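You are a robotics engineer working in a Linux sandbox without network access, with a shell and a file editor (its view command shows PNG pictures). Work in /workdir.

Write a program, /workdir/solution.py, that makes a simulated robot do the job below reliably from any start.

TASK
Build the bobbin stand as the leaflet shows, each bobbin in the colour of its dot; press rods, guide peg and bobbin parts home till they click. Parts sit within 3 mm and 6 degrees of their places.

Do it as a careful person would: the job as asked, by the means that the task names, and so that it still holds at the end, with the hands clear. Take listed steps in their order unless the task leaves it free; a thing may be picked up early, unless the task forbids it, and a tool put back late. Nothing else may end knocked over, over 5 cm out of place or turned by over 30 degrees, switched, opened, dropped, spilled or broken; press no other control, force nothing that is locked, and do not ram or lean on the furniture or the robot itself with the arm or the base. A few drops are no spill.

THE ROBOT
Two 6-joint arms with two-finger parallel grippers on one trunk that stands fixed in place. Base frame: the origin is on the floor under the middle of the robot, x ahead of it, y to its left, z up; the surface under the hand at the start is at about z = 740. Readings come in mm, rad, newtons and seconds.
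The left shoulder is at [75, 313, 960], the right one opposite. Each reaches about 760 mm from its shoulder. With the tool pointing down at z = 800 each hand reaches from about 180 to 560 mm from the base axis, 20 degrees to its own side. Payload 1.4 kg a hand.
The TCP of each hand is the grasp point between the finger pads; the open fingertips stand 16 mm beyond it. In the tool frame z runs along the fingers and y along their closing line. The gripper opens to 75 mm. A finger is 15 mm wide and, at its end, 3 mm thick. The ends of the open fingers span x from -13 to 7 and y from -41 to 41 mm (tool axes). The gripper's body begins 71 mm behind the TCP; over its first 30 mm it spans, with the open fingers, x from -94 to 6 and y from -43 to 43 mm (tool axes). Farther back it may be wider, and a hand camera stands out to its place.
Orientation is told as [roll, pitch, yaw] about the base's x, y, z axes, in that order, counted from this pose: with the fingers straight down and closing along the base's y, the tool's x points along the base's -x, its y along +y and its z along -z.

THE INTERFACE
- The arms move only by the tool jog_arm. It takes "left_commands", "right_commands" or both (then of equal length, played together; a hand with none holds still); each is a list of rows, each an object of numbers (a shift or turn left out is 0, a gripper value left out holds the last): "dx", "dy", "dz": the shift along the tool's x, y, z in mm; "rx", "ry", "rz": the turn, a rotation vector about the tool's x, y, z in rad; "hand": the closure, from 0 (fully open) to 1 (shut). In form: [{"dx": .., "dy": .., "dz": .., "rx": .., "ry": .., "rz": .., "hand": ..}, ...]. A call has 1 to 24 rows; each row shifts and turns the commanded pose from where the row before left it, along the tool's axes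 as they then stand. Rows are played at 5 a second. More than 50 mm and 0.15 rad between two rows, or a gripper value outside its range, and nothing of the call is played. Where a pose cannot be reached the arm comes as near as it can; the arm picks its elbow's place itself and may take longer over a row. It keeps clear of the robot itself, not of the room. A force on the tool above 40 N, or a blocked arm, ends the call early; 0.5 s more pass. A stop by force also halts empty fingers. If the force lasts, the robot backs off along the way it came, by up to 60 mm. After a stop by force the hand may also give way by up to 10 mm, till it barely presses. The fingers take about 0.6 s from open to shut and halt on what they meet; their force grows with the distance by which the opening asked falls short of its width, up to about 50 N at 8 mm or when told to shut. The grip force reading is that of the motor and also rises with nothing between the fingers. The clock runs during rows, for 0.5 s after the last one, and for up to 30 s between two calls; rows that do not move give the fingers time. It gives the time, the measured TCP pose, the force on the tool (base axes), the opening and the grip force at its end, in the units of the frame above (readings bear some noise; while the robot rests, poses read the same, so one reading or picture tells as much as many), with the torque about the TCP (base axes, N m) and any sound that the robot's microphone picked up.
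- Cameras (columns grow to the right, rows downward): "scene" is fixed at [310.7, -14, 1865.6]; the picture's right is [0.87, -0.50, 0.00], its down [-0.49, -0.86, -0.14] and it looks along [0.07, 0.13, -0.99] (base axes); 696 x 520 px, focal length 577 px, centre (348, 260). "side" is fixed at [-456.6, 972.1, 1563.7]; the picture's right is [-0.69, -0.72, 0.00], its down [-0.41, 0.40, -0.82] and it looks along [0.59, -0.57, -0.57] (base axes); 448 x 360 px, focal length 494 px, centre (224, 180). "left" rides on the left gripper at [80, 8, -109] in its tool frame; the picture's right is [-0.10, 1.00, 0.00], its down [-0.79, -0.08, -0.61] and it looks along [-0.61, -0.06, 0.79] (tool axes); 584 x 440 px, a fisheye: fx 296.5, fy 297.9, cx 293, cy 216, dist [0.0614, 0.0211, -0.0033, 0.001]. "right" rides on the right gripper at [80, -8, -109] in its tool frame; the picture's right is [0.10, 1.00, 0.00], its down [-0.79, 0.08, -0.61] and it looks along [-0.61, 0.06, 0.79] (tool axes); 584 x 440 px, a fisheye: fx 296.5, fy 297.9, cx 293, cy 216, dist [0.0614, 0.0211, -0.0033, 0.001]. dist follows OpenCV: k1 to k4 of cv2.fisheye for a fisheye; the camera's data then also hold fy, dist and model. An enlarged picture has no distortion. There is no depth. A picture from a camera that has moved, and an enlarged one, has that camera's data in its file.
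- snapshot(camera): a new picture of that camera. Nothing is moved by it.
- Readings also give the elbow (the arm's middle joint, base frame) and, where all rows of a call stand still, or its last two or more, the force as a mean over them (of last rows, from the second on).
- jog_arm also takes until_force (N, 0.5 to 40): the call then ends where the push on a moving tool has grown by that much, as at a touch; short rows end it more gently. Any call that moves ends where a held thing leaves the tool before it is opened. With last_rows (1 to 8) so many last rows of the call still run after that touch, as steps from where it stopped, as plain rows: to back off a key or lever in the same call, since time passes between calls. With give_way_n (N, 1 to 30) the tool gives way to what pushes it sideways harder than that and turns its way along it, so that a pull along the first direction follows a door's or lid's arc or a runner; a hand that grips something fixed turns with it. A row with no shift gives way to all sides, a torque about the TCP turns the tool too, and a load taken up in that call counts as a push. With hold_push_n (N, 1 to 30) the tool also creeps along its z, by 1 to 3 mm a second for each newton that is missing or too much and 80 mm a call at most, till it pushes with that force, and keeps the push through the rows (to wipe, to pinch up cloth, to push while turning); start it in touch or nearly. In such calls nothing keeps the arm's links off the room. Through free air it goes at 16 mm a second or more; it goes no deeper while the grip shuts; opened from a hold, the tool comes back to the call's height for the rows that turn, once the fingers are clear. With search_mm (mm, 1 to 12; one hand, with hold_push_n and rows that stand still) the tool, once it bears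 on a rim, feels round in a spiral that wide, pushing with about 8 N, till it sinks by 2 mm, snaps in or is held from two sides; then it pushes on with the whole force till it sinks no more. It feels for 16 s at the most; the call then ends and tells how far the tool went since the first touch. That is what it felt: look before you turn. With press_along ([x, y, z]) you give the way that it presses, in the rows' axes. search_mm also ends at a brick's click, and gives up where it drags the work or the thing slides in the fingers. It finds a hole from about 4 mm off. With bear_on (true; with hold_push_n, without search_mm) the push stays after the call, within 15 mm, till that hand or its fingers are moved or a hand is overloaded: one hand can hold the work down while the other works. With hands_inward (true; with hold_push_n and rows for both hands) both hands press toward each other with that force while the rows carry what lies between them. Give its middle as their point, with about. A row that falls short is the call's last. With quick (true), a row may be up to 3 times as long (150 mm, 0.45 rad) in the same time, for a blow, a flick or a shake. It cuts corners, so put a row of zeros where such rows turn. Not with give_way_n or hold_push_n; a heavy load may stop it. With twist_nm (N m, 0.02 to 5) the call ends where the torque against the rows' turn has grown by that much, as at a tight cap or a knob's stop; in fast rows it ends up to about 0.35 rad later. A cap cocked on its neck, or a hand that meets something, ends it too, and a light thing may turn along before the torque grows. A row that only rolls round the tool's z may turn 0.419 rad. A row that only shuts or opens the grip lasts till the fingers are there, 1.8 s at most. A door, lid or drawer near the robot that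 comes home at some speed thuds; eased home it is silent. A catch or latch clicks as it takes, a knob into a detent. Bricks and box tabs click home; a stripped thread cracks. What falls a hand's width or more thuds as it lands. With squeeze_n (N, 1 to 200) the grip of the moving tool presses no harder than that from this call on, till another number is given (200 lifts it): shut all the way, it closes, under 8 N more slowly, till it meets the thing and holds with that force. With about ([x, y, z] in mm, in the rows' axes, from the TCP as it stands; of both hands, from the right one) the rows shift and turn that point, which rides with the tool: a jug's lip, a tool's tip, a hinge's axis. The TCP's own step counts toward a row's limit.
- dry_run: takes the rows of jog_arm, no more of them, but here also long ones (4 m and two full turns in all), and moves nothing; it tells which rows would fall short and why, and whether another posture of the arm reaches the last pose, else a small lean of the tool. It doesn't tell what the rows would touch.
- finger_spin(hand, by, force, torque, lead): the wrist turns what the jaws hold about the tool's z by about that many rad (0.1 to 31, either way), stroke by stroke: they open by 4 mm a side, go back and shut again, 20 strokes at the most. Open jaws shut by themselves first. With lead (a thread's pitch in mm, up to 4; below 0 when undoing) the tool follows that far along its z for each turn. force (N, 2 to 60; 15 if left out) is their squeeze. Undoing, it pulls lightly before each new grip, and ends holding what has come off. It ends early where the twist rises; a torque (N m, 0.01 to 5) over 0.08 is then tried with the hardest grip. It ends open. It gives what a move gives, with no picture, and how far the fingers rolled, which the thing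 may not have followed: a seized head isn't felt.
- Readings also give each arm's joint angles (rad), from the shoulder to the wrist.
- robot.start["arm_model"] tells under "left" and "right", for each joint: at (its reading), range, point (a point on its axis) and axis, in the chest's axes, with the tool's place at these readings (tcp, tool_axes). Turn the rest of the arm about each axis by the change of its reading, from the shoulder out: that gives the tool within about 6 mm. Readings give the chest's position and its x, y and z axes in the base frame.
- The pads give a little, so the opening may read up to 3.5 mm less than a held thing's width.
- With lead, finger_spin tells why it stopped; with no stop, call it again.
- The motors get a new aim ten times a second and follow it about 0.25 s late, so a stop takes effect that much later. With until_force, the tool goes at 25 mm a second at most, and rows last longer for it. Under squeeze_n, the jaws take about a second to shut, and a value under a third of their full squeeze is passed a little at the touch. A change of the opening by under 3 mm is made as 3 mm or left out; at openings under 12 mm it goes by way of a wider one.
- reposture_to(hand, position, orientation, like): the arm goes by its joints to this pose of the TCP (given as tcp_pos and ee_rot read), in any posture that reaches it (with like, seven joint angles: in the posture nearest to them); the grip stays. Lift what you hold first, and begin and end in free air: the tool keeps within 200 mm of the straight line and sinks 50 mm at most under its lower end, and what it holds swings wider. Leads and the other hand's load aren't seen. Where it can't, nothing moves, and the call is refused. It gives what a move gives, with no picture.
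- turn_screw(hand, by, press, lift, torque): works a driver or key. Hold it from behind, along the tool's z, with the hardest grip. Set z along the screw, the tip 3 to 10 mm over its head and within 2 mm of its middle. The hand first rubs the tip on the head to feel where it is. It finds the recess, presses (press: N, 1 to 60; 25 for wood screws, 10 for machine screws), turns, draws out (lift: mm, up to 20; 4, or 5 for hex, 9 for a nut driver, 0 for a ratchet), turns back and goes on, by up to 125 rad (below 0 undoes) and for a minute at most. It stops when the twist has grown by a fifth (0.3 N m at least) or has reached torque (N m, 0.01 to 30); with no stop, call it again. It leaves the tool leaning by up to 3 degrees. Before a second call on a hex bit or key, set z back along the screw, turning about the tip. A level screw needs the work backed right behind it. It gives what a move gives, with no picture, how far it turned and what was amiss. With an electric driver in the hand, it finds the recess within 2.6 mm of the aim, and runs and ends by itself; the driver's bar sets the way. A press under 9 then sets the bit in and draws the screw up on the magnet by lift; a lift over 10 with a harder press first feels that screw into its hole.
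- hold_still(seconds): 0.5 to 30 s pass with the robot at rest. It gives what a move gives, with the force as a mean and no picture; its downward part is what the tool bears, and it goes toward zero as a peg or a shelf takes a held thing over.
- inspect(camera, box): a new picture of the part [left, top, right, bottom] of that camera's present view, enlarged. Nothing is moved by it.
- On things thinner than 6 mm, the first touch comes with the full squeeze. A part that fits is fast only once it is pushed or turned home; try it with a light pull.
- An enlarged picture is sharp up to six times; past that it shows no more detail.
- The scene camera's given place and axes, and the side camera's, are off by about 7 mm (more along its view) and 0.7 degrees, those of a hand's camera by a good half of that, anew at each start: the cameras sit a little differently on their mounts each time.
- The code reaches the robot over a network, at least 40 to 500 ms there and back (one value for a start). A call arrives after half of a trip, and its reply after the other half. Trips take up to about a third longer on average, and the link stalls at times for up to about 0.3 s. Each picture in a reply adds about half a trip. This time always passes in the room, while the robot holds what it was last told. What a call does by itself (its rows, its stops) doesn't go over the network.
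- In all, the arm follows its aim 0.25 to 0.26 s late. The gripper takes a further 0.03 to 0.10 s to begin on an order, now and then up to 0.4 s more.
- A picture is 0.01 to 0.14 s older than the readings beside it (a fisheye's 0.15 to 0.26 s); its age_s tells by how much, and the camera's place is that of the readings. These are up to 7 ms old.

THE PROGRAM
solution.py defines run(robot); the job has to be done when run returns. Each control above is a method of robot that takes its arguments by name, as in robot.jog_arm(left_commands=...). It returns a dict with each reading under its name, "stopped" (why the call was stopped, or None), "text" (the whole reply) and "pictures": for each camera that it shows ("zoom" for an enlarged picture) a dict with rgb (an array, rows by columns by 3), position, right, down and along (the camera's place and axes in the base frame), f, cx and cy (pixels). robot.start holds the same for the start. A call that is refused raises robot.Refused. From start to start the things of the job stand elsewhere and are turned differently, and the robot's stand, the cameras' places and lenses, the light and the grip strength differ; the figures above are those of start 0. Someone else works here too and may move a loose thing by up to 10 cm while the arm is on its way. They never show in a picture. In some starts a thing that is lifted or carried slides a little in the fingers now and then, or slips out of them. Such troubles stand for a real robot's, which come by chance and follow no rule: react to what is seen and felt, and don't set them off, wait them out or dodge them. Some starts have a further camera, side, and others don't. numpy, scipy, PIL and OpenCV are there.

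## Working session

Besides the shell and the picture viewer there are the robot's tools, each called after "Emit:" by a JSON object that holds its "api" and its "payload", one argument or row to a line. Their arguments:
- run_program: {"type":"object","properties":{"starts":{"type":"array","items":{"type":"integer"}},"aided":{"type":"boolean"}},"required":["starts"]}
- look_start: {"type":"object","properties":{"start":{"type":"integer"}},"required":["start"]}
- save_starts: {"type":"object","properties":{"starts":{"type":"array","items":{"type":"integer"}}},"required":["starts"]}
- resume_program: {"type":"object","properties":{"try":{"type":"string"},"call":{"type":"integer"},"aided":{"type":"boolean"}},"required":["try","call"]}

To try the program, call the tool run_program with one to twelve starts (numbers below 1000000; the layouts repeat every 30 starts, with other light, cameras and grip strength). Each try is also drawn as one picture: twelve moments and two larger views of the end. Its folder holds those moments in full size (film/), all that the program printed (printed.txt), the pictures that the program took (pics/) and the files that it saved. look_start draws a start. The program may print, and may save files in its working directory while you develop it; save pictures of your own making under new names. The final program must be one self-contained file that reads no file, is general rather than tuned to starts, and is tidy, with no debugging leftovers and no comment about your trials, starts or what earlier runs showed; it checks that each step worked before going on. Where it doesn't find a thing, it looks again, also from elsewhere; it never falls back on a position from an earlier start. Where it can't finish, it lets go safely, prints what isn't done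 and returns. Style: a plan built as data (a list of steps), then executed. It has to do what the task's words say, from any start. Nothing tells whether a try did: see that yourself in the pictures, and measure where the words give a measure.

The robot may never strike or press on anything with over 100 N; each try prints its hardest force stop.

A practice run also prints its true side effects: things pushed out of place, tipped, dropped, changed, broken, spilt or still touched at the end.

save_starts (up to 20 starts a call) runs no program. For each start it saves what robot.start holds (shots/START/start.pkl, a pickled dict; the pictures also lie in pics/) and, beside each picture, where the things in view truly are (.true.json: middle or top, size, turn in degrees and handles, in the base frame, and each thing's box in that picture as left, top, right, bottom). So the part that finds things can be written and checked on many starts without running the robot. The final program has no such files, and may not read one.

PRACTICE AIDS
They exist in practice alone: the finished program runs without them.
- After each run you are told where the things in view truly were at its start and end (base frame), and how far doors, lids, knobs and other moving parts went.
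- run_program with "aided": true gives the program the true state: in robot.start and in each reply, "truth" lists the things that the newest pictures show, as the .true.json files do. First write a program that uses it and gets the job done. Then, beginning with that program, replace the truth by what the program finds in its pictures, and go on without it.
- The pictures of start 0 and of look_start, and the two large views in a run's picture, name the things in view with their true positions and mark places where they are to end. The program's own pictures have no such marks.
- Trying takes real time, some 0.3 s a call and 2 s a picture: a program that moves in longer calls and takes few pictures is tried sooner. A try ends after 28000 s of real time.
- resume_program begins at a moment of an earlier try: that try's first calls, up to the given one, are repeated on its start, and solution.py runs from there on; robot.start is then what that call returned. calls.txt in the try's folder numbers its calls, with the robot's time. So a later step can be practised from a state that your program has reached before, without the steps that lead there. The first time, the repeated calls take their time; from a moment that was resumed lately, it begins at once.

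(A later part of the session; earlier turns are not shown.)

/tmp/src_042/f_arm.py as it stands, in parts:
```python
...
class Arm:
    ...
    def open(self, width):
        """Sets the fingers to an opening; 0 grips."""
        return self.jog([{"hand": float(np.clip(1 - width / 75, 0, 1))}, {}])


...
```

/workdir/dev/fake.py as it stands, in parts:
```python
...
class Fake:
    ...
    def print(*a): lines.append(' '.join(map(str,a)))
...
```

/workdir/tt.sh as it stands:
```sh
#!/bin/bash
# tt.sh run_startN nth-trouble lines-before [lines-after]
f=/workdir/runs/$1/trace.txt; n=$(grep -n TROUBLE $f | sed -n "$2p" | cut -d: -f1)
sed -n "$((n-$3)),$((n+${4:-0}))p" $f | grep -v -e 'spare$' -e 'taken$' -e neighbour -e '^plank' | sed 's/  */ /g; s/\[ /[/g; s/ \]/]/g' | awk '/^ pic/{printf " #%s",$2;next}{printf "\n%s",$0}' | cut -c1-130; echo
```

```bash
cd /workdir && python dev/sheet.py /tmp/s.png 2 runs/042_start61/v077_*.jpg runs/042_start61/v078_*.jpg runs/042_start64/v094_*.jpg runs/042_start64/v095_*.jpg; python -c "
from PIL import Image; print(Image.open('/tmp/s.png').size)"; cat dev/sheet.py dev/pics.py
```

```text
(1500, 1500)
import sys, cv2, numpy as np, glob
def sheet(ims,out,cols=3,w=None,labels=None):
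    w=w or 1500//cols
    T=[]
    for i,im in enumerate(ims):
        h=int(im.shape[0]*w/im.shape[1]); t=cv2.resize(im,(w,h),interpolation=cv2.INTER_AREA if w<im.shape[1] else cv2.INTER_CUBIC)
        if labels: cv2.putText(t,str(labels[i]),(4,16),0,0.5,(0,255,255),1,cv2.LINE_AA)
        T.append(t)
    rows=[]
    for i in range(0,len(T),cols):
        r=T[i:i+cols]; H=max(t.shape[0] for t in r)
        r=[np.pad(t,((0,H-t.shape[0]),(0,0),(0,0))) for t in r]+[np.zeros((H,w,3),np.uint8)]*(cols-len(r))
        rows.append(np.hstack(r))
    cv2.imwrite(out,np.vstack(rows))
if __name__=='__main__':
    fs=sys.argv[3:]
    sheet([cv2.imread(f) for f in fs],sys.argv[1],int(sys.argv[2]),labels=[f.split('/')[-1][:-4] for f in fs])
import re,glob,os
def pics(run):
    """(call, time, file) of every picture"""
    fs=sorted((f for f in glob.glob(f'/workdir/runs/{run}/pics/*.png') if not os.path.basename(f).startswith('000')),key=lambda f:int(os.path.basename(f).split('_')[0]))
    cs=[(int(l.split()[0]),float(l.split()[1])) for l in open(f'/workdir/runs/{run}/calls.txt') if l[0].isdigit() and l.split()[3] in ('inspect','snapshot')]
    return [(*c,f) for c,f in zip(cs,fs)]
```

View /tmp/s.png

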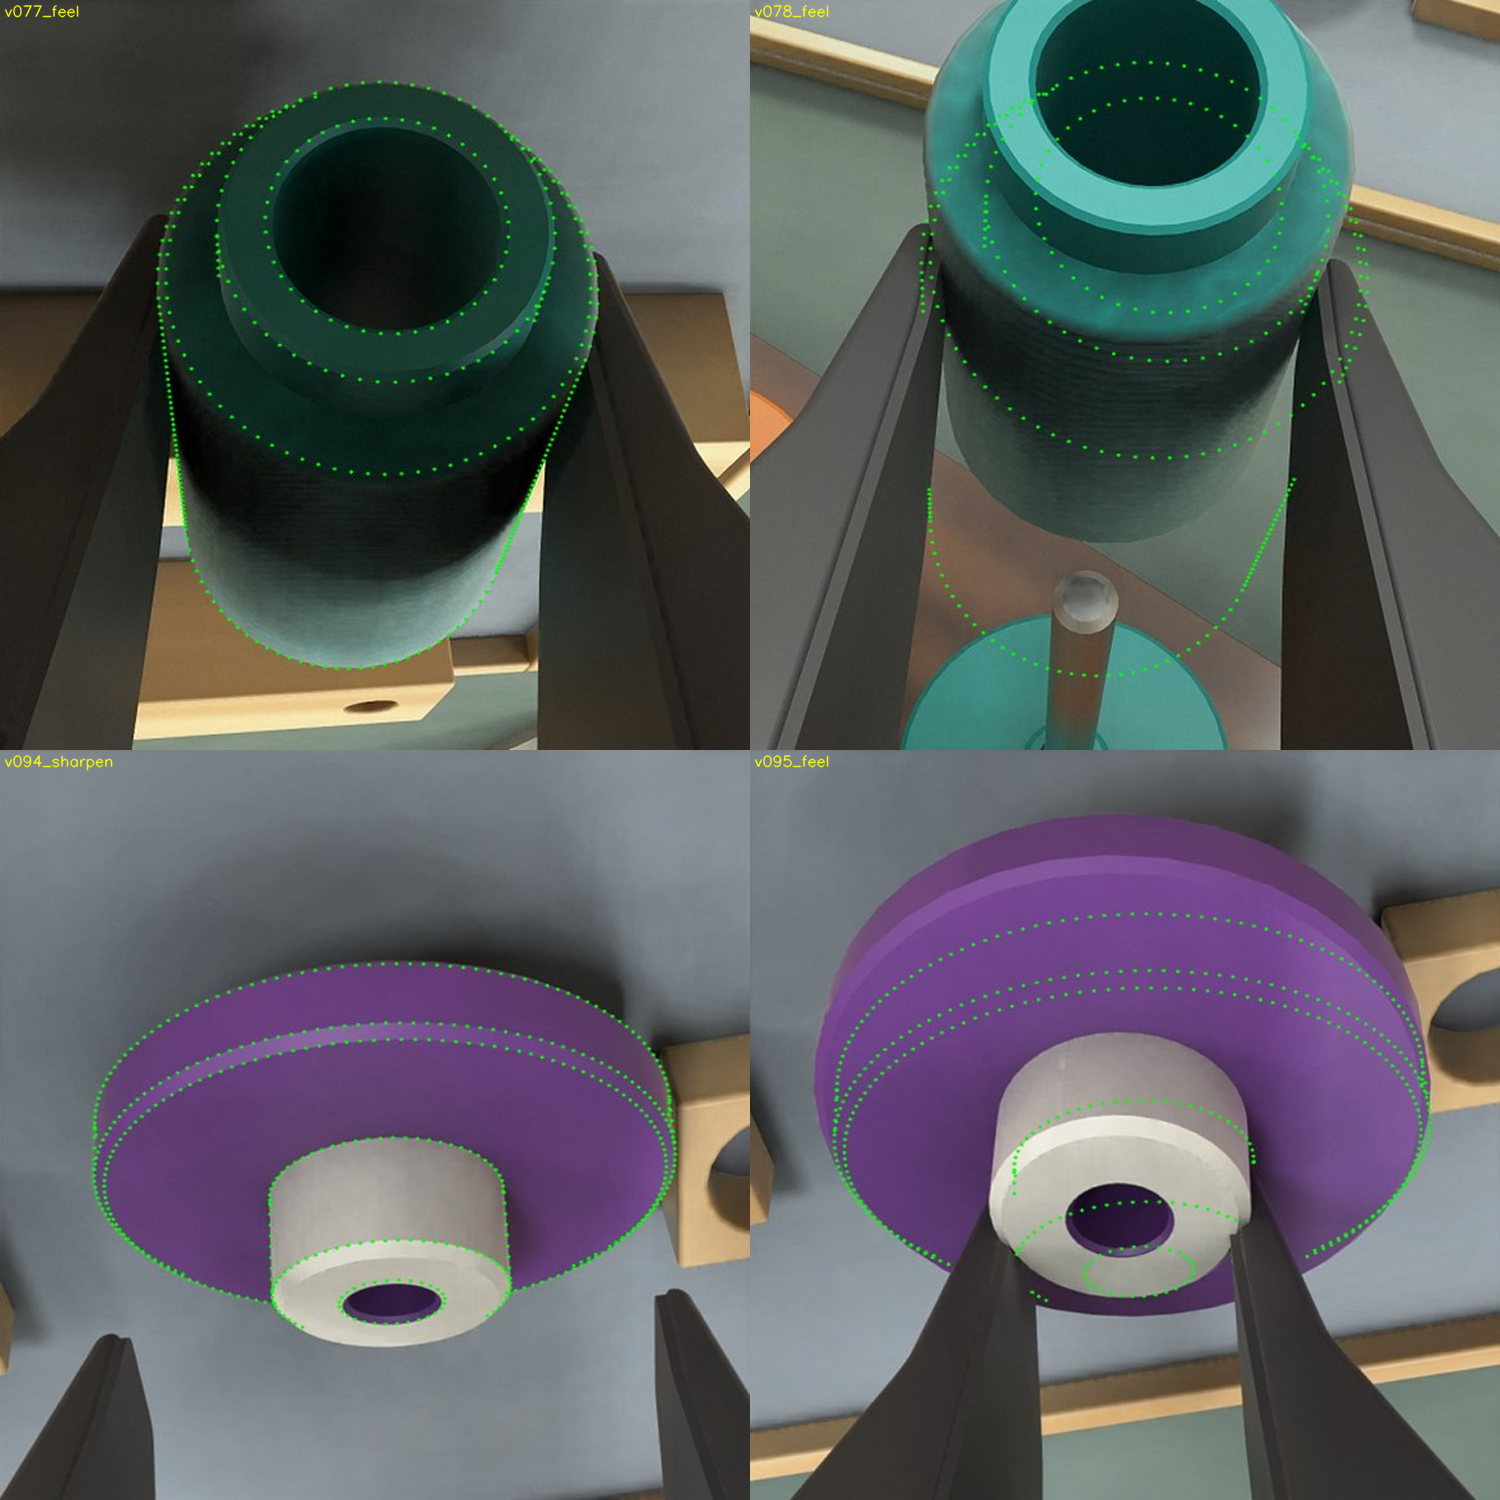

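```bash
cd /workdir && ./tt.sh 042_start61 4 34 2; ./tt.sh 042_start64 4 28 2
```

```text
sharpen teal core 0.73 0.51 569 [0.25 -0.17 -0.43 -0.24 -0.94 0.] #75
settle [-2.09 0.3 -0.29 -0.04 -0.18 -0.28] 2.13
settle [0.33 -0.49 -0.06 -0.07 -0.1 -0.25] 0.59
sharpen teal core 0.6 0.53 908 [-0.19 1.03 0.21 0.16 0.09 0.] #76
settle [0.34 -0.34 -0.63 0.22 -0.06 -0.02] 0.79
settle [0.97 -0.08 -0.09 0.19 0.02 0.02] 0.98
grip 31.7 [-0.71 -0.2 1.37]
feel 0.65 348 [-0.22 -0.34 1.34 -0.12 0.17 -0.49]
 slides [123. -60. -66. -76.] #77
CHECKPOINT 615 cpu 136
 followed [2. -5. 4. -9. -10. 0.]
feel 0.15 299 [2.07 0.55 -0.04 0.5 -1.51 1.48]
feel 0.2 310 [2.55 0.22 6.11 -0.3 -20.26 -0.47]
feel 0.13 264 [-13.52 -0.64 11.58 -0.27 -16.76 -2.15]
 slides [-45. -73. -90. -73.] #78
watch 0.52 1258 [270.56 81.98 976.53]
 followed [6. -6. 4. -0. 7. 7.]
 slides [-90. -123. -101. -84.]
measure 0.23 545 0.93 95 [-1. 1.5 1.7 0.1 -0.1 -0.1] [-1. -0.1 0.3 -0.7 -0.1 0.2] #79
feel 0.18 302 [1.85 0.56 0.19 0.59 -0.73 1.61]
feel 0.17 282 [-1.24 0.04 7.28 -0.33 -19.9 -0.99]
feel 0.12 262 [-8.88 -1.61 4.55 -0.7 -10.56 -4.17]
 slides [-37. -57. -76. -68.] #80
 slides [-81. -124. -100. -94.]
measure 0.15 529 0.94 95 [-1. 1.5 1.7 0.1 -0.1 -0.1] [-0.9 -0.1 0.1 -0.7 -0.1 0.2] #81
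TROUBLE the teal core is not to be seen in the fingers
 followed [1. 9. -5. 5. 5. 2.]

 #93
settle [-1.72 -1.24 -0.1 -0.03 0.08 -0.19] 2.12
settle [-0.05 -0.69 -1.02 -0.03 0.09 -0.19] 1.23
sharpen purple end 0.78 0.81 1443 [0.57 -0.21 0.15 0. 0.06 -0.] #94
settle [-0.6 0.64 -0.79 0.03 -0.03 -0.26] 1.18
settle [-0.13 0.84 -0.28 0.04 0.1 -0.25] 0.9
grip 21.1 [-0.12 0.08 0.44]
feel 0.14 406 [2.55 0.12 0.91 -0.01 -6.51 -0.07]
feel 0.13 410 [2.94 0.15 1.06 -0.09 -8.59 -0.02]
feel 0.22 444 [6.78 -0.4 -0.51 -0.82 -13.29 0.46] #95
CHECKPOINT 790 cpu 178
 followed [-3. -9. 10. -11. 1. -3.]
feel 0.11 407 [2.67 0.09 0.74 -0.02 -6.54 -0.05]
feel 0.13 423 [5.64 -0.17 -0.99 -0.48 -9.85 0.29]
feel 0.18 438 [6.87 -0.36 -0.92 -0.68 -12.71 0.4] #96
watch 0.21 1395 [471.05 -45.03 984.14]
 followed [3. -8. -2. 3. -2. 1.]
measure 0.18 879 1.0 48 [-0.9 0.9 0.1 0.1 0. 0.1] [-0.2 -0.6 -0.7 0. 0. 0.] #97
feel 0.11 407 [2.55 0.01 0.93 -0.01 -6.64 -0.01]
feel 0.14 403 [2.9 -2.08 -1.76 -4.93 -8.97 3.3]
feel 0.24 471 [8.65 -0.94 -1.33 -1.46 -15.48 0.93] #98
measure 0.17 874 0.98 48 [-1.1 0.9 0.4 0.2 0. 0.1] [-0.4 -0.1 0.5 -0. 0. -0.1] #99
TROUBLE the purple end is not to be seen in the fingers
 followed [-3. -0. 4. 0. 1. -0.]
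```

```bash
cd /workdir && sed -n '1296,1470p' runs/042_start64/trace.txt | grep -v -e 'spare$' -e 'taken$' -e neighbour -e '^plank' -e followed -e 'plank moved' | sed 's/  */ /g; s/\[ /[/g; s/ \]/]/g' | awk '/^ pic/{printf " #%s",$2;next}{printf "\n%s",$0}' | cut -c1-130
```

```text
 bear 20 0.0 [-0.18 -1.07 0.66] [0.85 -0.08 17.67] True
 bear 12 0.0 [-0.52 -1.47 0.48] [1.18 0.1 10.59] True
 bear 4 0.0 [-1.08 -1.32 0.53] [0.21 0.29 1.81] True
 bear 2.0 0.0 [-1.16 -1.25 0.46] [0.44 0.22 1.65] True
CHECKPOINT 1085 cpu 226
=== rail right -2.77 -34 -35 seat 1637.6
round 0.99 145 [-1.33 2.73 -3.37]
sharpen rail 0.96 0.96 193 [0.97 0.08 -1.07 -0.16 0.04 0.02] #136
settle [-0.2 -0.68 -0.19 -0.14 -0.45 0.01] 0.73
sharpen rail 0.9 0.93 302 [0.04 -0.36 0.44 -0.01 0.08 -0.] #137
settle [-0.89 -1.24 -0.84 -0.1 -0.25 -0.01] 1.74
settle [-1.39 -1.47 -0.54 -0.04 -0.43 0.06] 2.1
settle [-0.75 0.54 0.57 -0.05 -0.21 0.09] 1.09
settle [-3.17 1.66 7.15 -0.79 -0.89 0.15] 8.0
settle [-4.76 1.58 5.61 -0.85 -1.31 0.11] 7.52
settle [-5.19 2.07 5.92 -1.06 -1.38 0.02] 8.15
settle [-5.43 1.88 5.64 -0.87 -1.26 0.08] 8.05
TROUBLE something is in the way of the right hand
tray 1.07 0.8 444.0 -310.0 270.0
 guess rail 0.97 0.89 [467.68 -310.25 754.73]  #138
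examine rail [0.84] [4.73 2.2 2.95 -7.2 1.01 0.13] [0.03 -0. 1.] #139
=== rail right -2.09 -35 -35 seat 1695.4
round 1.0 145 [4.94 -6.14 -2.94]
sharpen rail 1.0 1.0 186 [-0.09 0.07 -0.26 -0.02 0.2 0.01] #140
settle [1.64 0.55 -0.14 -0.05 0.14 -0.2] 1.73
sharpen rail 1.0 1.0 351 [-1.01 0.23 -0.3 -0.21 0.1 0.19] #141
settle [0.47 1.4 -1.87 0.3 0.02 -0.22] 2.38
settle [-0.92 -0.04 -1.07 -0.18 -0.11 -0.04] 1.41
settle [-0.7 -0.53 -0.08 -0.23 -0.12 0.04] 0.89
settle [1.37 -0.85 0.31 -0.01 0.07 -0.03] 1.64
settle [-0.15 -0.85 -1.31 0.1 -0.4 0.13] 1.57
settle [-0.35 -0.41 -1.23 0.06 -0.32 -0.06] 1.34
settle [-0.54 -0.04 -0.85 -0.07 -0.4 -0.13] 1.01
grip 21.4 [0.36 -0.09 -0.07]
feel 0.97 117 [1.82 -1.43 1.01 0.74 0.84 0.52] #142
CHECKPOINT 1144 cpu 233
!! 1717.8 None stopped in row 11 (right hand): the held thing left the tool; the commanded pose is now the measured one
TROUBLE a move was stopped: stopped in row 11 (right hand): the held thing left the tool; the commanded pose is now the measured o
tray 1.11 0.81 444.0 -310.0 270.0
 guess rail 0.92 0.76 [469.67 -292.13 755.69]  #143
examine rail [0.77] [-2.37 13.21 5.23 -1.96 0.63 -1.54] [0.06 0.03 1.] #144
=== rail left -1.09 55 55 seat 1763.0
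round 0.36 14 [0.92 1.6 0.81]
sharpen rail 0.25 0.25 69 [-0.21 0.26 -0. 1.6 -0.01 -0.28] #145
TROUBLE the rail is not where it was
tray 1.11 0.81 444.0 -310.0 270.0
 guess rail 0.93 0.66 [469.14 -292.62 755.49]  #146
examine rail [0.74] [0.38 14.5 7.85 5.13 0.59 -0.8] [0.06 0.03 1.] #147
=== rail left -1.69 45 45 seat 1824.8
round 0.52 86 [12.07 2.31 -1.81]
sharpen rail 0.57 0.82 425 [1.54 1.34 -8.97 2.69 6.48 0.1] #148
TROUBLE the rail is not where it was
tray 1.08 0.8 444.0 -308.0 270.0
 guess rail 0.94 0.58 [466.78 -293.66 758.72]  #149
examine rail [0.77] [0.19 2.57 0.86 -10.79 0. -0.33] [0.05 0.02 1.] #150
=== rail right -2.41 -35 -35 seat 1884.7
round 0.6 58 [4.93 2.93 0.29]
sharpen rail 0.75 0.87 98 [0.9 -0.08 -0.93 -0.14 -1.98 0.16] #151
settle [-1.06 0.85 -1.25 -0.42 -0.61 0.03] 1.85
sharpen rail 0.76 0.86 246 [-1.19 -0.98 -1.01 -0.89 2.67 -0.11] #152
settle [0.21 0.8 -0.03 -0.12 0.01 0.03] 0.83
settle [0.79 0.05 -0.02 -0.11 0.28 -0.16] 0.79
grip 19.6 [-0.91 -0.17 0.48]
feel 0.72 81 [-1.11 -0.74 1.5 -0.13 -5.8 0.4] #153
CHECKPOINT 1246 cpu 253
!! 1904.9 None stopped in row 5 (right hand): the held thing left the tool; the commanded pose is now the measured one
TROUBLE a move was stopped: stopped in row 5 (right hand): the held thing left the tool; the commanded pose is now the measured on
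```

```bash
cd /workdir && R=runs/042_start64; python dev/sheet.py /tmp/s.png 3 $R/v136_*.jpg $R/v137_*.jpg $R/v141_*.jpg $R/v142_*.jpg $R/v145_*.jpg $R/v148_*.jpg; python dev/sheet.py /tmp/s2.png 1 $R/v144_*.jpg  $R/v150_*.jpg; grep -n "RAIL" src/b_shapes.py
```

```text
170:RAIL = Shape().box((-105, -11, 0), (105, 11, 20))
```

View /tmp/s.png

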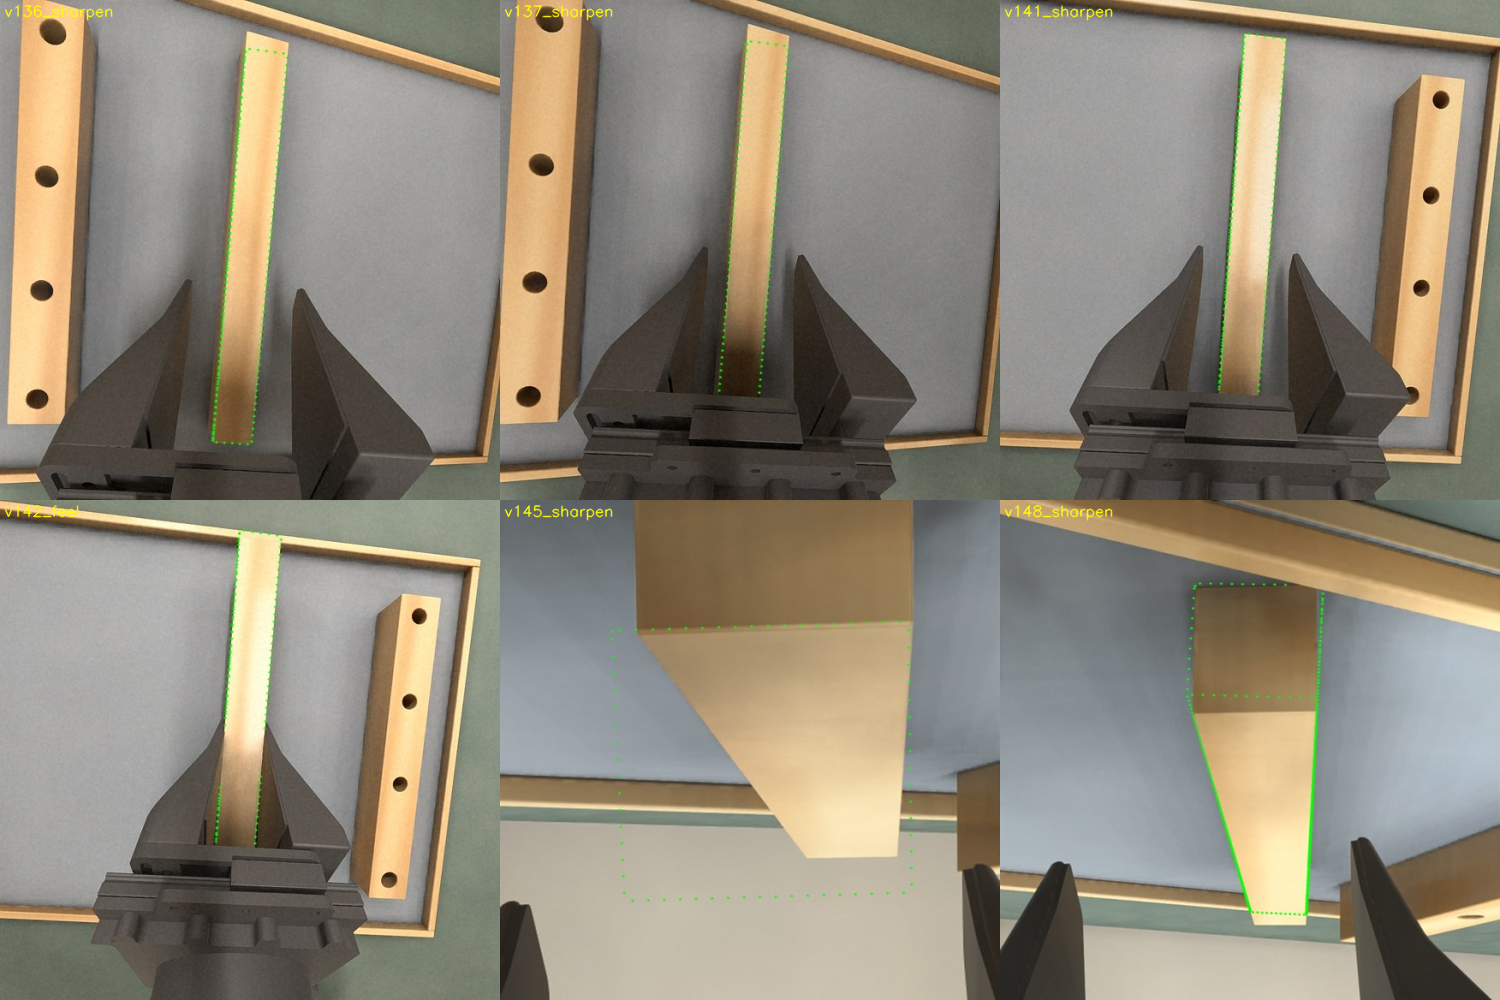

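View /tmp/s2.png

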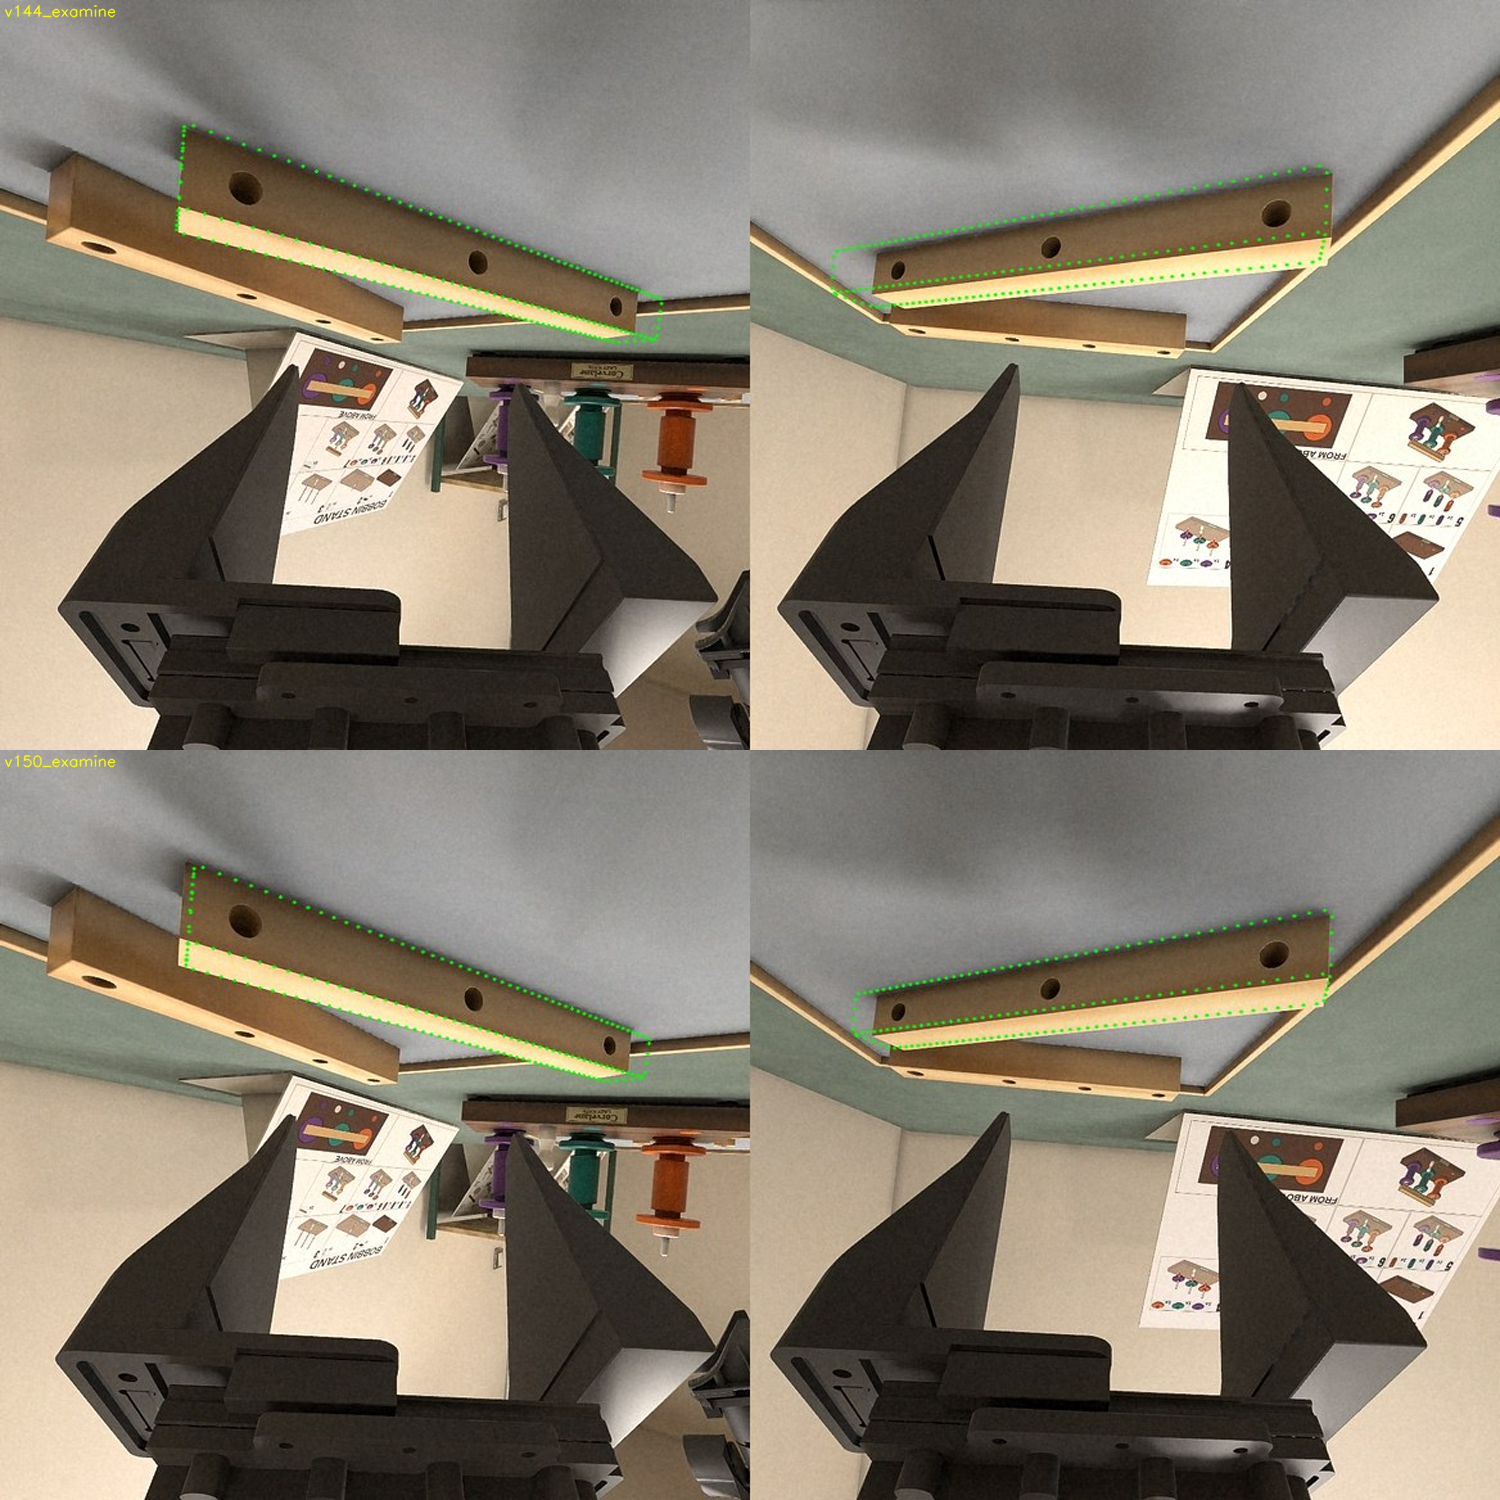

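```bash
cd /workdir && for s in 64 68 72 75 76 77 78 61; do echo "== $s"; awk '/^=== rail/{f=1} f' runs/042_start$s/trace.txt | grep -E '^(TROUBLE|===|grip|examine|  guess rail|verify)' | grep -v -e spare | cut -c1-110 | sed 's/  */ /g' | head -24; done; sed -n 1,179p src/b_shapes.py
```

```text
== 64
=== rail right -2.77 -34 -35 seat 1637.6
TROUBLE something is in the way of the right hand
 guess rail 0.97 0.89 [ 467.68 -310.25 754.73] 
examine rail [0.84] [ 4.73 2.2 2.95 -7.2 1.01 0.13] [ 0.03 -0. 1. ]
=== rail right -2.09 -35 -35 seat 1695.4
grip 21.4 [ 0.36 -0.09 -0.07]
TROUBLE a move was stopped: stopped in row 11 (right hand): the held thing left the tool; the commanded pose i
 guess rail 0.92 0.76 [ 469.67 -292.13 755.69] 
examine rail [0.77] [-2.37 13.21 5.23 -1.96 0.63 -1.54] [0.06 0.03 1. ]
=== rail left -1.09 55 55 seat 1763.0
TROUBLE the rail is not where it was
 guess rail 0.93 0.66 [ 469.14 -292.62 755.49] 
examine rail [0.74] [ 0.38 14.5 7.85 5.13 0.59 -0.8 ] [0.06 0.03 1. ]
=== rail left -1.69 45 45 seat 1824.8
TROUBLE the rail is not where it was
 guess rail 0.94 0.58 [ 466.78 -293.66 758.72] 
examine rail [0.77] [ 0.19 2.57 0.86 -10.79 0. -0.33] [0.05 0.02 1. ]
=== rail right -2.41 -35 -35 seat 1884.7
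grip 19.6 [-0.91 -0.17 0.48]
TROUBLE a move was stopped: stopped in row 5 (right hand): the held thing left the tool; the commanded pose is
 guess rail 0.92 0.61 [ 463.36 -277.73 755.65] 
examine rail [0.77] [-1.78 13.49 7.27 4.99 0.66 -1.32] [0.06 0.03 1. ]
=== rail left -2.55 55 55 seat 1946.7
TROUBLE the rail is not where it was
== 68
=== rail left -0.55 45 45 seat 2224.6
grip 21.1 [-0.88 0.88 0.16]
TROUBLE dev drop of the rail
 guess rail 0.52 0.61 [ 476.45 -113.81 752.54] 
examine rail [0.51] [-0.45 3.47 7.16 3.73 0.1 -0.29] [-0.03 -0.02 1. ]
=== rail left -1.66 15 15 seat 2308.9
TROUBLE the rail lies otherwise than it seemed
=== rail left -1.21 38 30 seat 2328.9
TROUBLE something is in the way of the left hand
 guess rail 0.64 0.6 [457.3 -93.24 751.99] 
examine rail [0.57] [ 0. 7.06 3.67 26.88 0.34 -0.61] [0.37 0.27 0.89]
TROUBLE there is no way to take the rail
 guess rail 0.63 0.67 [462.63 -93.79 755.08] 
examine rail [0.41] [ 1.83 -4.73 1.95 -1.31 -3.62 3.85] [-0.11 -0.16 0.98]
=== rail left -2.36 27 30 seat 2453.7
grip 20.7 [-0.42 0.42 0.16]
TROUBLE the rail is not to be seen in the fingers
TROUBLE the rail is not to be seen in the fingers
 guess rail 0.95 0.98 [540.19 144.57 750.49] 
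examine rail [0.92] [-1.31 -3.77 -0.66 -0.5 -0.13 0.05] [-0. -0. 1.]
=== rail left -0.72 15 15 seat 2574.0
grip 21.5 [ 1.36 -0.88 0.81]
verify rail 0.98 0.81 0.55
== 72
=== rail left -1.15 53 55 seat 1555.7
TROUBLE the rail lies otherwise than it seemed
=== rail left -1.64 45 45 seat 1567.8
grip 21.5 [0.01 0.2 0.05]
TROUBLE dev drop of the rail
 guess rail 0.92 0.88 [ 421.03 -166.26 760.46] 
examine rail [0.94] [ 0.19 -3.39 0.07 -7.96 0.22 -0.25] [-0. -0.05 1. ]
=== rail left -0.95 43 45 seat 1635.5
grip 21.3 [ 0.32 -0.45 -0.04]
verify rail 0.98 0.69 0.28
== 75
=== rail right -1.26 1 0 rest 1918.7
TROUBLE something is in the way of the right hand
 guess rail 0.94 0.84 [ 525.04 -308.66 753.74] 
examine rail [0.93] [ 0.99 2.56 2.99 6.24 -0.78 0.17] [-0.01 0.01 1. ]
=== rail right -0.56 0 0 rest 1998.7
grip 21.4 [-0.25 -0.05 0.15]
TROUBLE dev drop of the rail
 guess rail 0.89 0.96 [301.38 -6.65 750.09] 
examine rail [0.89] [0.12 0.59 0.25 3.78 0.18 0.15] [0.01 0. 1. ]
=== rail left -0.32 30 30 seat 2081.4
grip 21.2 [-0.72 0.8 0.79]
verify rail 0.99 1.11 0.49
== 76
=== rail left -1.09 53 55 seat 1560.0
TROUBLE the rail lies otherwise than it seemed
=== rail right -2.16 -20 -20 rest 1578.2
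TROUBLE something is in the way of the right hand
 guess rail 0.97 0.87 [ 439.87 -207.17 753.68] 
examine rail [0.94] [ 0.01 -4.13 2.81 -11.49 0.17 -0.16] [-0.01 -0. 1. ]
=== rail left -1.34 45 45 seat 1639.2
grip 21.3 [-0.58 0.52 0.2 ]
verify rail 0.93 0.55 0.21
== 77
=== rail right -0.44 30 30 seat 2465.1
grip 21.1 [0.3 0.25 0.73]
TROUBLE dev drop of the rail
 guess rail 0.95 0.99 [ 517.86 -302.02 760.59] 
examine rail [0.92] [-0.52 -1.66 -0.75 0.14 0.26 -0.31] [-0.03 -0.04 1. ]
=== rail right -0.95 17 15 seat 2554.2
grip 21.5 [-0.93 -0.05 0.15]
verify rail 0.93 0.66 0.35
== 78
=== rail right -0.64 15 15 seat 1804.8
TROUBLE the rail lies otherwise than it seemed
=== rail right -0.63 -19 -20 seat 1817.8
grip 21.3 [ 0.55 -0.72 1.02]
TROUBLE dev drop of the rail
 guess rail 0.64 0.78 [ 403.65 -253.09 761.21] 
examine rail [0.76] [ 3.22 -0.98 2.34 1.82 0.04 0.42] [ 0. -0.12 0.99]
=== rail right -0.61 8 15 seat 1886.2
grip 21.3 [-0.39 -0.16 0.02]
TROUBLE the rail does not go in
TROUBLE the rail does not go in
TROUBLE the rail does not go in
=== rail left -0.11 15 15 seat 2897.9
grip 21.1 [-0.49 0.39 -0.06]
TROUBLE the rail does not go in
TROUBLE something is in the way of the left hand
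TROUBLE the rail does not go in
=== rail left -0.94 45 45 seat 3746.2
grip 21.1 [0.1 0.35 0.83]
TROUBLE a move was stopped: stopped in row 4 (left hand): the held thing left the tool; the commanded pose is 
 guess rail 0.75 0.91 [474.38 -13.3 751.38] 
examine rail [0.94] [-0.6 -0.6 -1.75 -0.24 0.01 0.16] [-0. 0. 1.]
=== rail left -1.19 45 45 seat 3809.5
grip 21.1 [-0.08 0.17 0.6 ]
== 61
=== rail right -0.69 30 30 seat 1662.1
grip 21.2 [0.39 0.26 0.17]
verify rail 0.98 1.24 0.71


# -------------------------------------------------------------------- shapes

class Shape:
    """A solid made of convex pieces, with the edges that a camera can see of it."""

    def __init__(self):
        self.pieces, self.rings, self.lines, self.flanks, self.creases = [], [], [], [], []

    def hull(self, corners):
        corners = np.asarray(corners, float)
        bounds = np.r_[np.c_[np.eye(3), -corners.max(0)], np.c_[-np.eye(3), corners.min(0)]]
        self.pieces.append((np.unique(np.r_[ConvexHull(corners).equations, bounds].round(6), axis=0), corners))
        return self

    def box(self, low, high, edges=True):
        corners = np.array(list(itertools.product(*zip(low, high))), float)
        if edges:
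            self.lines += [(a, b) for a, b in itertools.combinations(corners, 2) if (a != b).sum() == 1]
        return self.hull(corners)

    def frame(self, x, y, z):
        corners = np.array([(-x, -y, z), (x, -y, z), (x, y, z), (-x, y, z)], float)
        self.lines += list(zip(corners, np.roll(corners, 1, 0)))
        return self

    def turned(self, *profile):
        """Adds a convex piece of revolution about z, given by (radius, height) from below."""
        self.flanks += list(zip(profile, profile[1:]))
        self.creases += list(zip(profile, profile[1:], profile[2:]))
        return self.hull(np.vstack([circle((0, 0, z), r, 20)[0] for r, z in profile]))

    def circles(self, *rings, at=(0, 0)):
        self.rings += [(np.array([*at, z], float), r) for r, z in rings]
        return self

    def edges(self, eye, step):
        """Points and tangents along all edges and along the outline as seen from eye."""
        found = [circle(c, r, max(12, int(2 * np.pi * r / step))) for c, r in self.rings]
        for below, (r, z), above in self.creases:
            if not any(c[2] == z and radius == r for c, radius in self.rings):
                points, tangents = circle(UP * z, r, max(12, int(2 * np.pi * r / step)))
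                out, up = points[:, :2] @ eye[:2] / r - r, eye[2] - z
                turning = np.prod([out * (z1 - z) - up * (r1 - r) for r1, z1 in (below, above)], 0) > 0
                found.append((points[turning], tangents[turning]))
        lines = list(self.lines)
        for (r0, z0), (r1, z1) in self.flanks:
            cosine = (r0 + (r1 - r0) / (z1 - z0) * (eye[2] - z0)) / max(norm(eye[:2]), 1e-6)
            if abs(cosine) < 1 and z1 - z0 > 1.5:
                for a in heading(eye) + np.arccos(cosine) * np.array([-1, 1]):
                    lines.append([np.array([r * np.cos(a), r * np.sin(a), z]) for r, z in ((r0, z0), (r1, z1))])
        for a, b in lines:
            n = max(2, int(norm(b - a) / step))
            found.append((a + np.outer((np.arange(n) + 0.5) / n, b - a), np.tile(unit(b - a), (n, 1))))
        return tuple(np.vstack(part) for part in zip(*found))

    def hides(self, eye, points, grow=0.0):
        """Which of the points lie behind the solid as seen from eye."""
        hidden = np.zeros(len(points), bool)
        rays = points - eye
        for planes, _ in self.pieces:
            outside, slope = planes[:, :3] @ eye + planes[:, 3] - grow, rays @ planes[:, :3].T
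            meet = -outside / np.where(np.abs(slope) < 1e-9, 1e-9, slope)
            enter = np.where(slope < 0, meet, 0).max(1)
            hidden |= enter < np.minimum(np.where(slope < 0, 1, meet).min(1), 1)
        return hidden

    def gap(self, points, enough):
        """A lower bound of the distance to the nearest of the points, or enough if that is less."""
        for planes, corners in self.pieces:
            near = points[((points > corners.min(0) - enough) & (points < corners.max(0) + enough)).all(1)]
            if len(near):
                enough = min(enough, (near @ planes[:, :3].T + planes[:, 3]).max(1).min())
        return enough

    def corners(self):
        return np.vstack([corners for _, corners in self.pieces])

    def skin(self):
        """Points all over the surface, a few millimetres apart."""
        step = np.clip(np.ptp(self.corners, axis=0).max() / 50, 4, 7)
        points = []
        for _, corners in self.pieces:
            for face in corners[ConvexHull(corners).simplices]:
                n = int(norm(face - np.roll(face, 1, 0), axis=1).max() / (0.6 * step)) + 1
                shares = np.array([(i, j, n - i - j) for i in range(n + 1) for j in range(n + 1 - i)]) / n
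                points.append(shares @ face)
        points = np.vstack(points)
        return points[np.unique(np.floor(points / step + 0.5), axis=0, return_index=True)[1]]


def circle(centre, radius, n):
    a = np.arange(n) * 2 * np.pi / n
    out = np.c_[np.cos(a), np.sin(a), 0 * a]
    return centre + radius * out, np.cross(UP, out)


ROD_HOLES = [np.array([x, 16.0, 0]) for x in (-88, 0, 88)]
DOTS = [np.array([x, -40.0, 0.5]) for x in (-88, 0, 88)]
PEG_HOLE = np.array([44.0, -40.0, 0])


def plank_shape():
    shape = Shape().box((-135, -60, -30), (135, 60, 0), edges=False).frame(135, 60, 0)
    shape.lines += [(np.array([x, y, -26.0]), np.array([x, y, -1.0])) for x in (-135, 135) for y in (-60, 60)]
    shape.circles((5.1, 0), at=PEG_HOLE[:2])
    for hole, dot in zip(ROD_HOLES, DOTS):
        shape.circles((4.6, 0), at=hole[:2]).circles((9, dot[2]), at=dot[:2])
    return shape


def disc(shape):
    return shape.turned((29, 10), (30, 11), (30, 17), (29, 18)).circles((30, 11), (30, 17), (29, 18))


def tray_shape():
    shape = Shape()
    for s in (1, -1):
        shape.box(*np.sort([(s * 125, -170, 0), (s * 130, 170, 12)], 0), edges=False)
        shape.box(*np.sort([(-130, s * 165, 0), (130, s * 170, 12)], 0), edges=False)
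    return shape.frame(130, 170, 12).frame(125, 165, 12)


def finger_pieces(shape, sign=1, half=0.0):
    """Adds one finger, its outline given as x, z and the y of its inner and outer faces."""
    tip, neck = [(7, 16, 0, 3), (-4, 16, 0, 3)], [(7, -10, 0.5, 7.3), (-29, -10, 1, 7.3)]
    waist = [(7, -36, 1, 18), (-56, -36, 2, 14)]
    heel = [(7, -50, 1.5, 24), (-94, -52, 2, 22), (7, -64, 2, 24), (-94, -64, 2, 24)]
    for outline in (tip + neck, neck + waist, waist + heel):
        shape.hull([(x, sign * (half + y), z) for x, z, *faces in outline for y in faces])
    return shape


def hand_body():
    return Shape().box((-94, -48, -98), (8, 48, -64), edges=False).box((-88, -31, -195), (-13, 31, -98), edges=False)


def palm_shape():
    """The gripper's body and motor, and the camera on its stalk."""
    cube = np.array(list(itertools.product((-13, 13), (-21, 21), (-13, 13))))
    return hand_body().box((-14, -12, -125), (75, 12, -113)).hull(cube @ rot(EY * 0.657) + (86, 0, -122))


@functools.lru_cache(None)
def gripper_shape(width):
    """What a gripper at an opening hides from a camera."""
    return finger_pieces(finger_pieces(hand_body(), 1, width / 2), -1, width / 2)


def finger_outline(width):
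    """The edges of the fingers that stand against the background in their own camera's picture."""
    shape = Shape()
    lines = [((-6, -0.15, 14), (-37.9, 1.56, -20)), ((7, 3.3, 14), (7, 7.04, -7)), ((7, 8.38, -13), (7, 21.84, -45)),
             ((6.3, 0.3, 16), (6.3, 2.3, 16)), ((5, 0.23, 16), (-3, 0.23, 16))]
    shape.lines = [(np.array(line) + (0, width / 2, 0)) * (1, sign, 1) for line in lines for sign in (1, -1)]
    return shape


FINGER, PALM = finger_pieces(Shape()), palm_shape()
PLANK = plank_shape()
DISC_TRAY = tray_shape()
CORE_TRAY = tray_shape().box((-92, 106, 6), (92, 134, 30))
RACK_HOLES = [np.array([x, 120.0, 6]) for x in (-80, -30, 20, 80)]
STAND = Shape().box((20, -435, 800), (165, 435, 897)).box((-90, -45, 897), (10, 45, 1300))
STAND.box((15, 255, 897), (110, 345, 1000)).box((15, -345, 897), (110, -255, 1000))
LEAFLET = Shape().hull([(x, y, z) for x, z in ((0, 0), (150, 260), (200, 0)) for y in (-210, 210)])
RAIL = Shape().box((-105, -11, 0), (105, 11, 20))
ROD = Shape().turned((3, 0), (4, 1), (4, 147), (3, 148)).circles((3, 0), (3, 148))
PEG = (Shape().turned((3.2, 0), (4.4, 1.4), (4.4, 12.9)).turned((8.9, 12.9), (8.9, 27), (5.4, 38.9))
       .turned((5.4, 38.9), (8.9, 51.4), (8.9, 56.5), (7.3, 59.3), (4, 60.7), (1, 61)).circles((3.2, 0), (4.4, 1.4), (8.9, 12.9)))
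WHORL = (disc(Shape()).turned((20, 0), (20, 4), (17, 10)).turned((7.8, 18), (7.8, 26.8), (6.6, 28))
         .circles((20, 0), (7.8, 18), (7.8, 26.8), (5, 28)))
END = (disc(Shape()).turned((6.6, 0), (7.8, 1.2), (7.8, 10)).turned((12.2, 18), (12.2, 29), (11.2, 30))
       .circles((6.6, 0), (12.2, 18), (12.2, 29), (5.4, 30)))
CORE = (Shape().turned((11.5, 0), (12, 0.5), (12, 69.5), (11.5, 70)).turned((15.9, 8), (16.55, 8.7), (16.55, 61.3), (15.9, 62))
        .circles((12, 0.5), (8.6, 0), (15.9, 8), (15.9, 62), (12, 69.5), (8.6, 70)))
```

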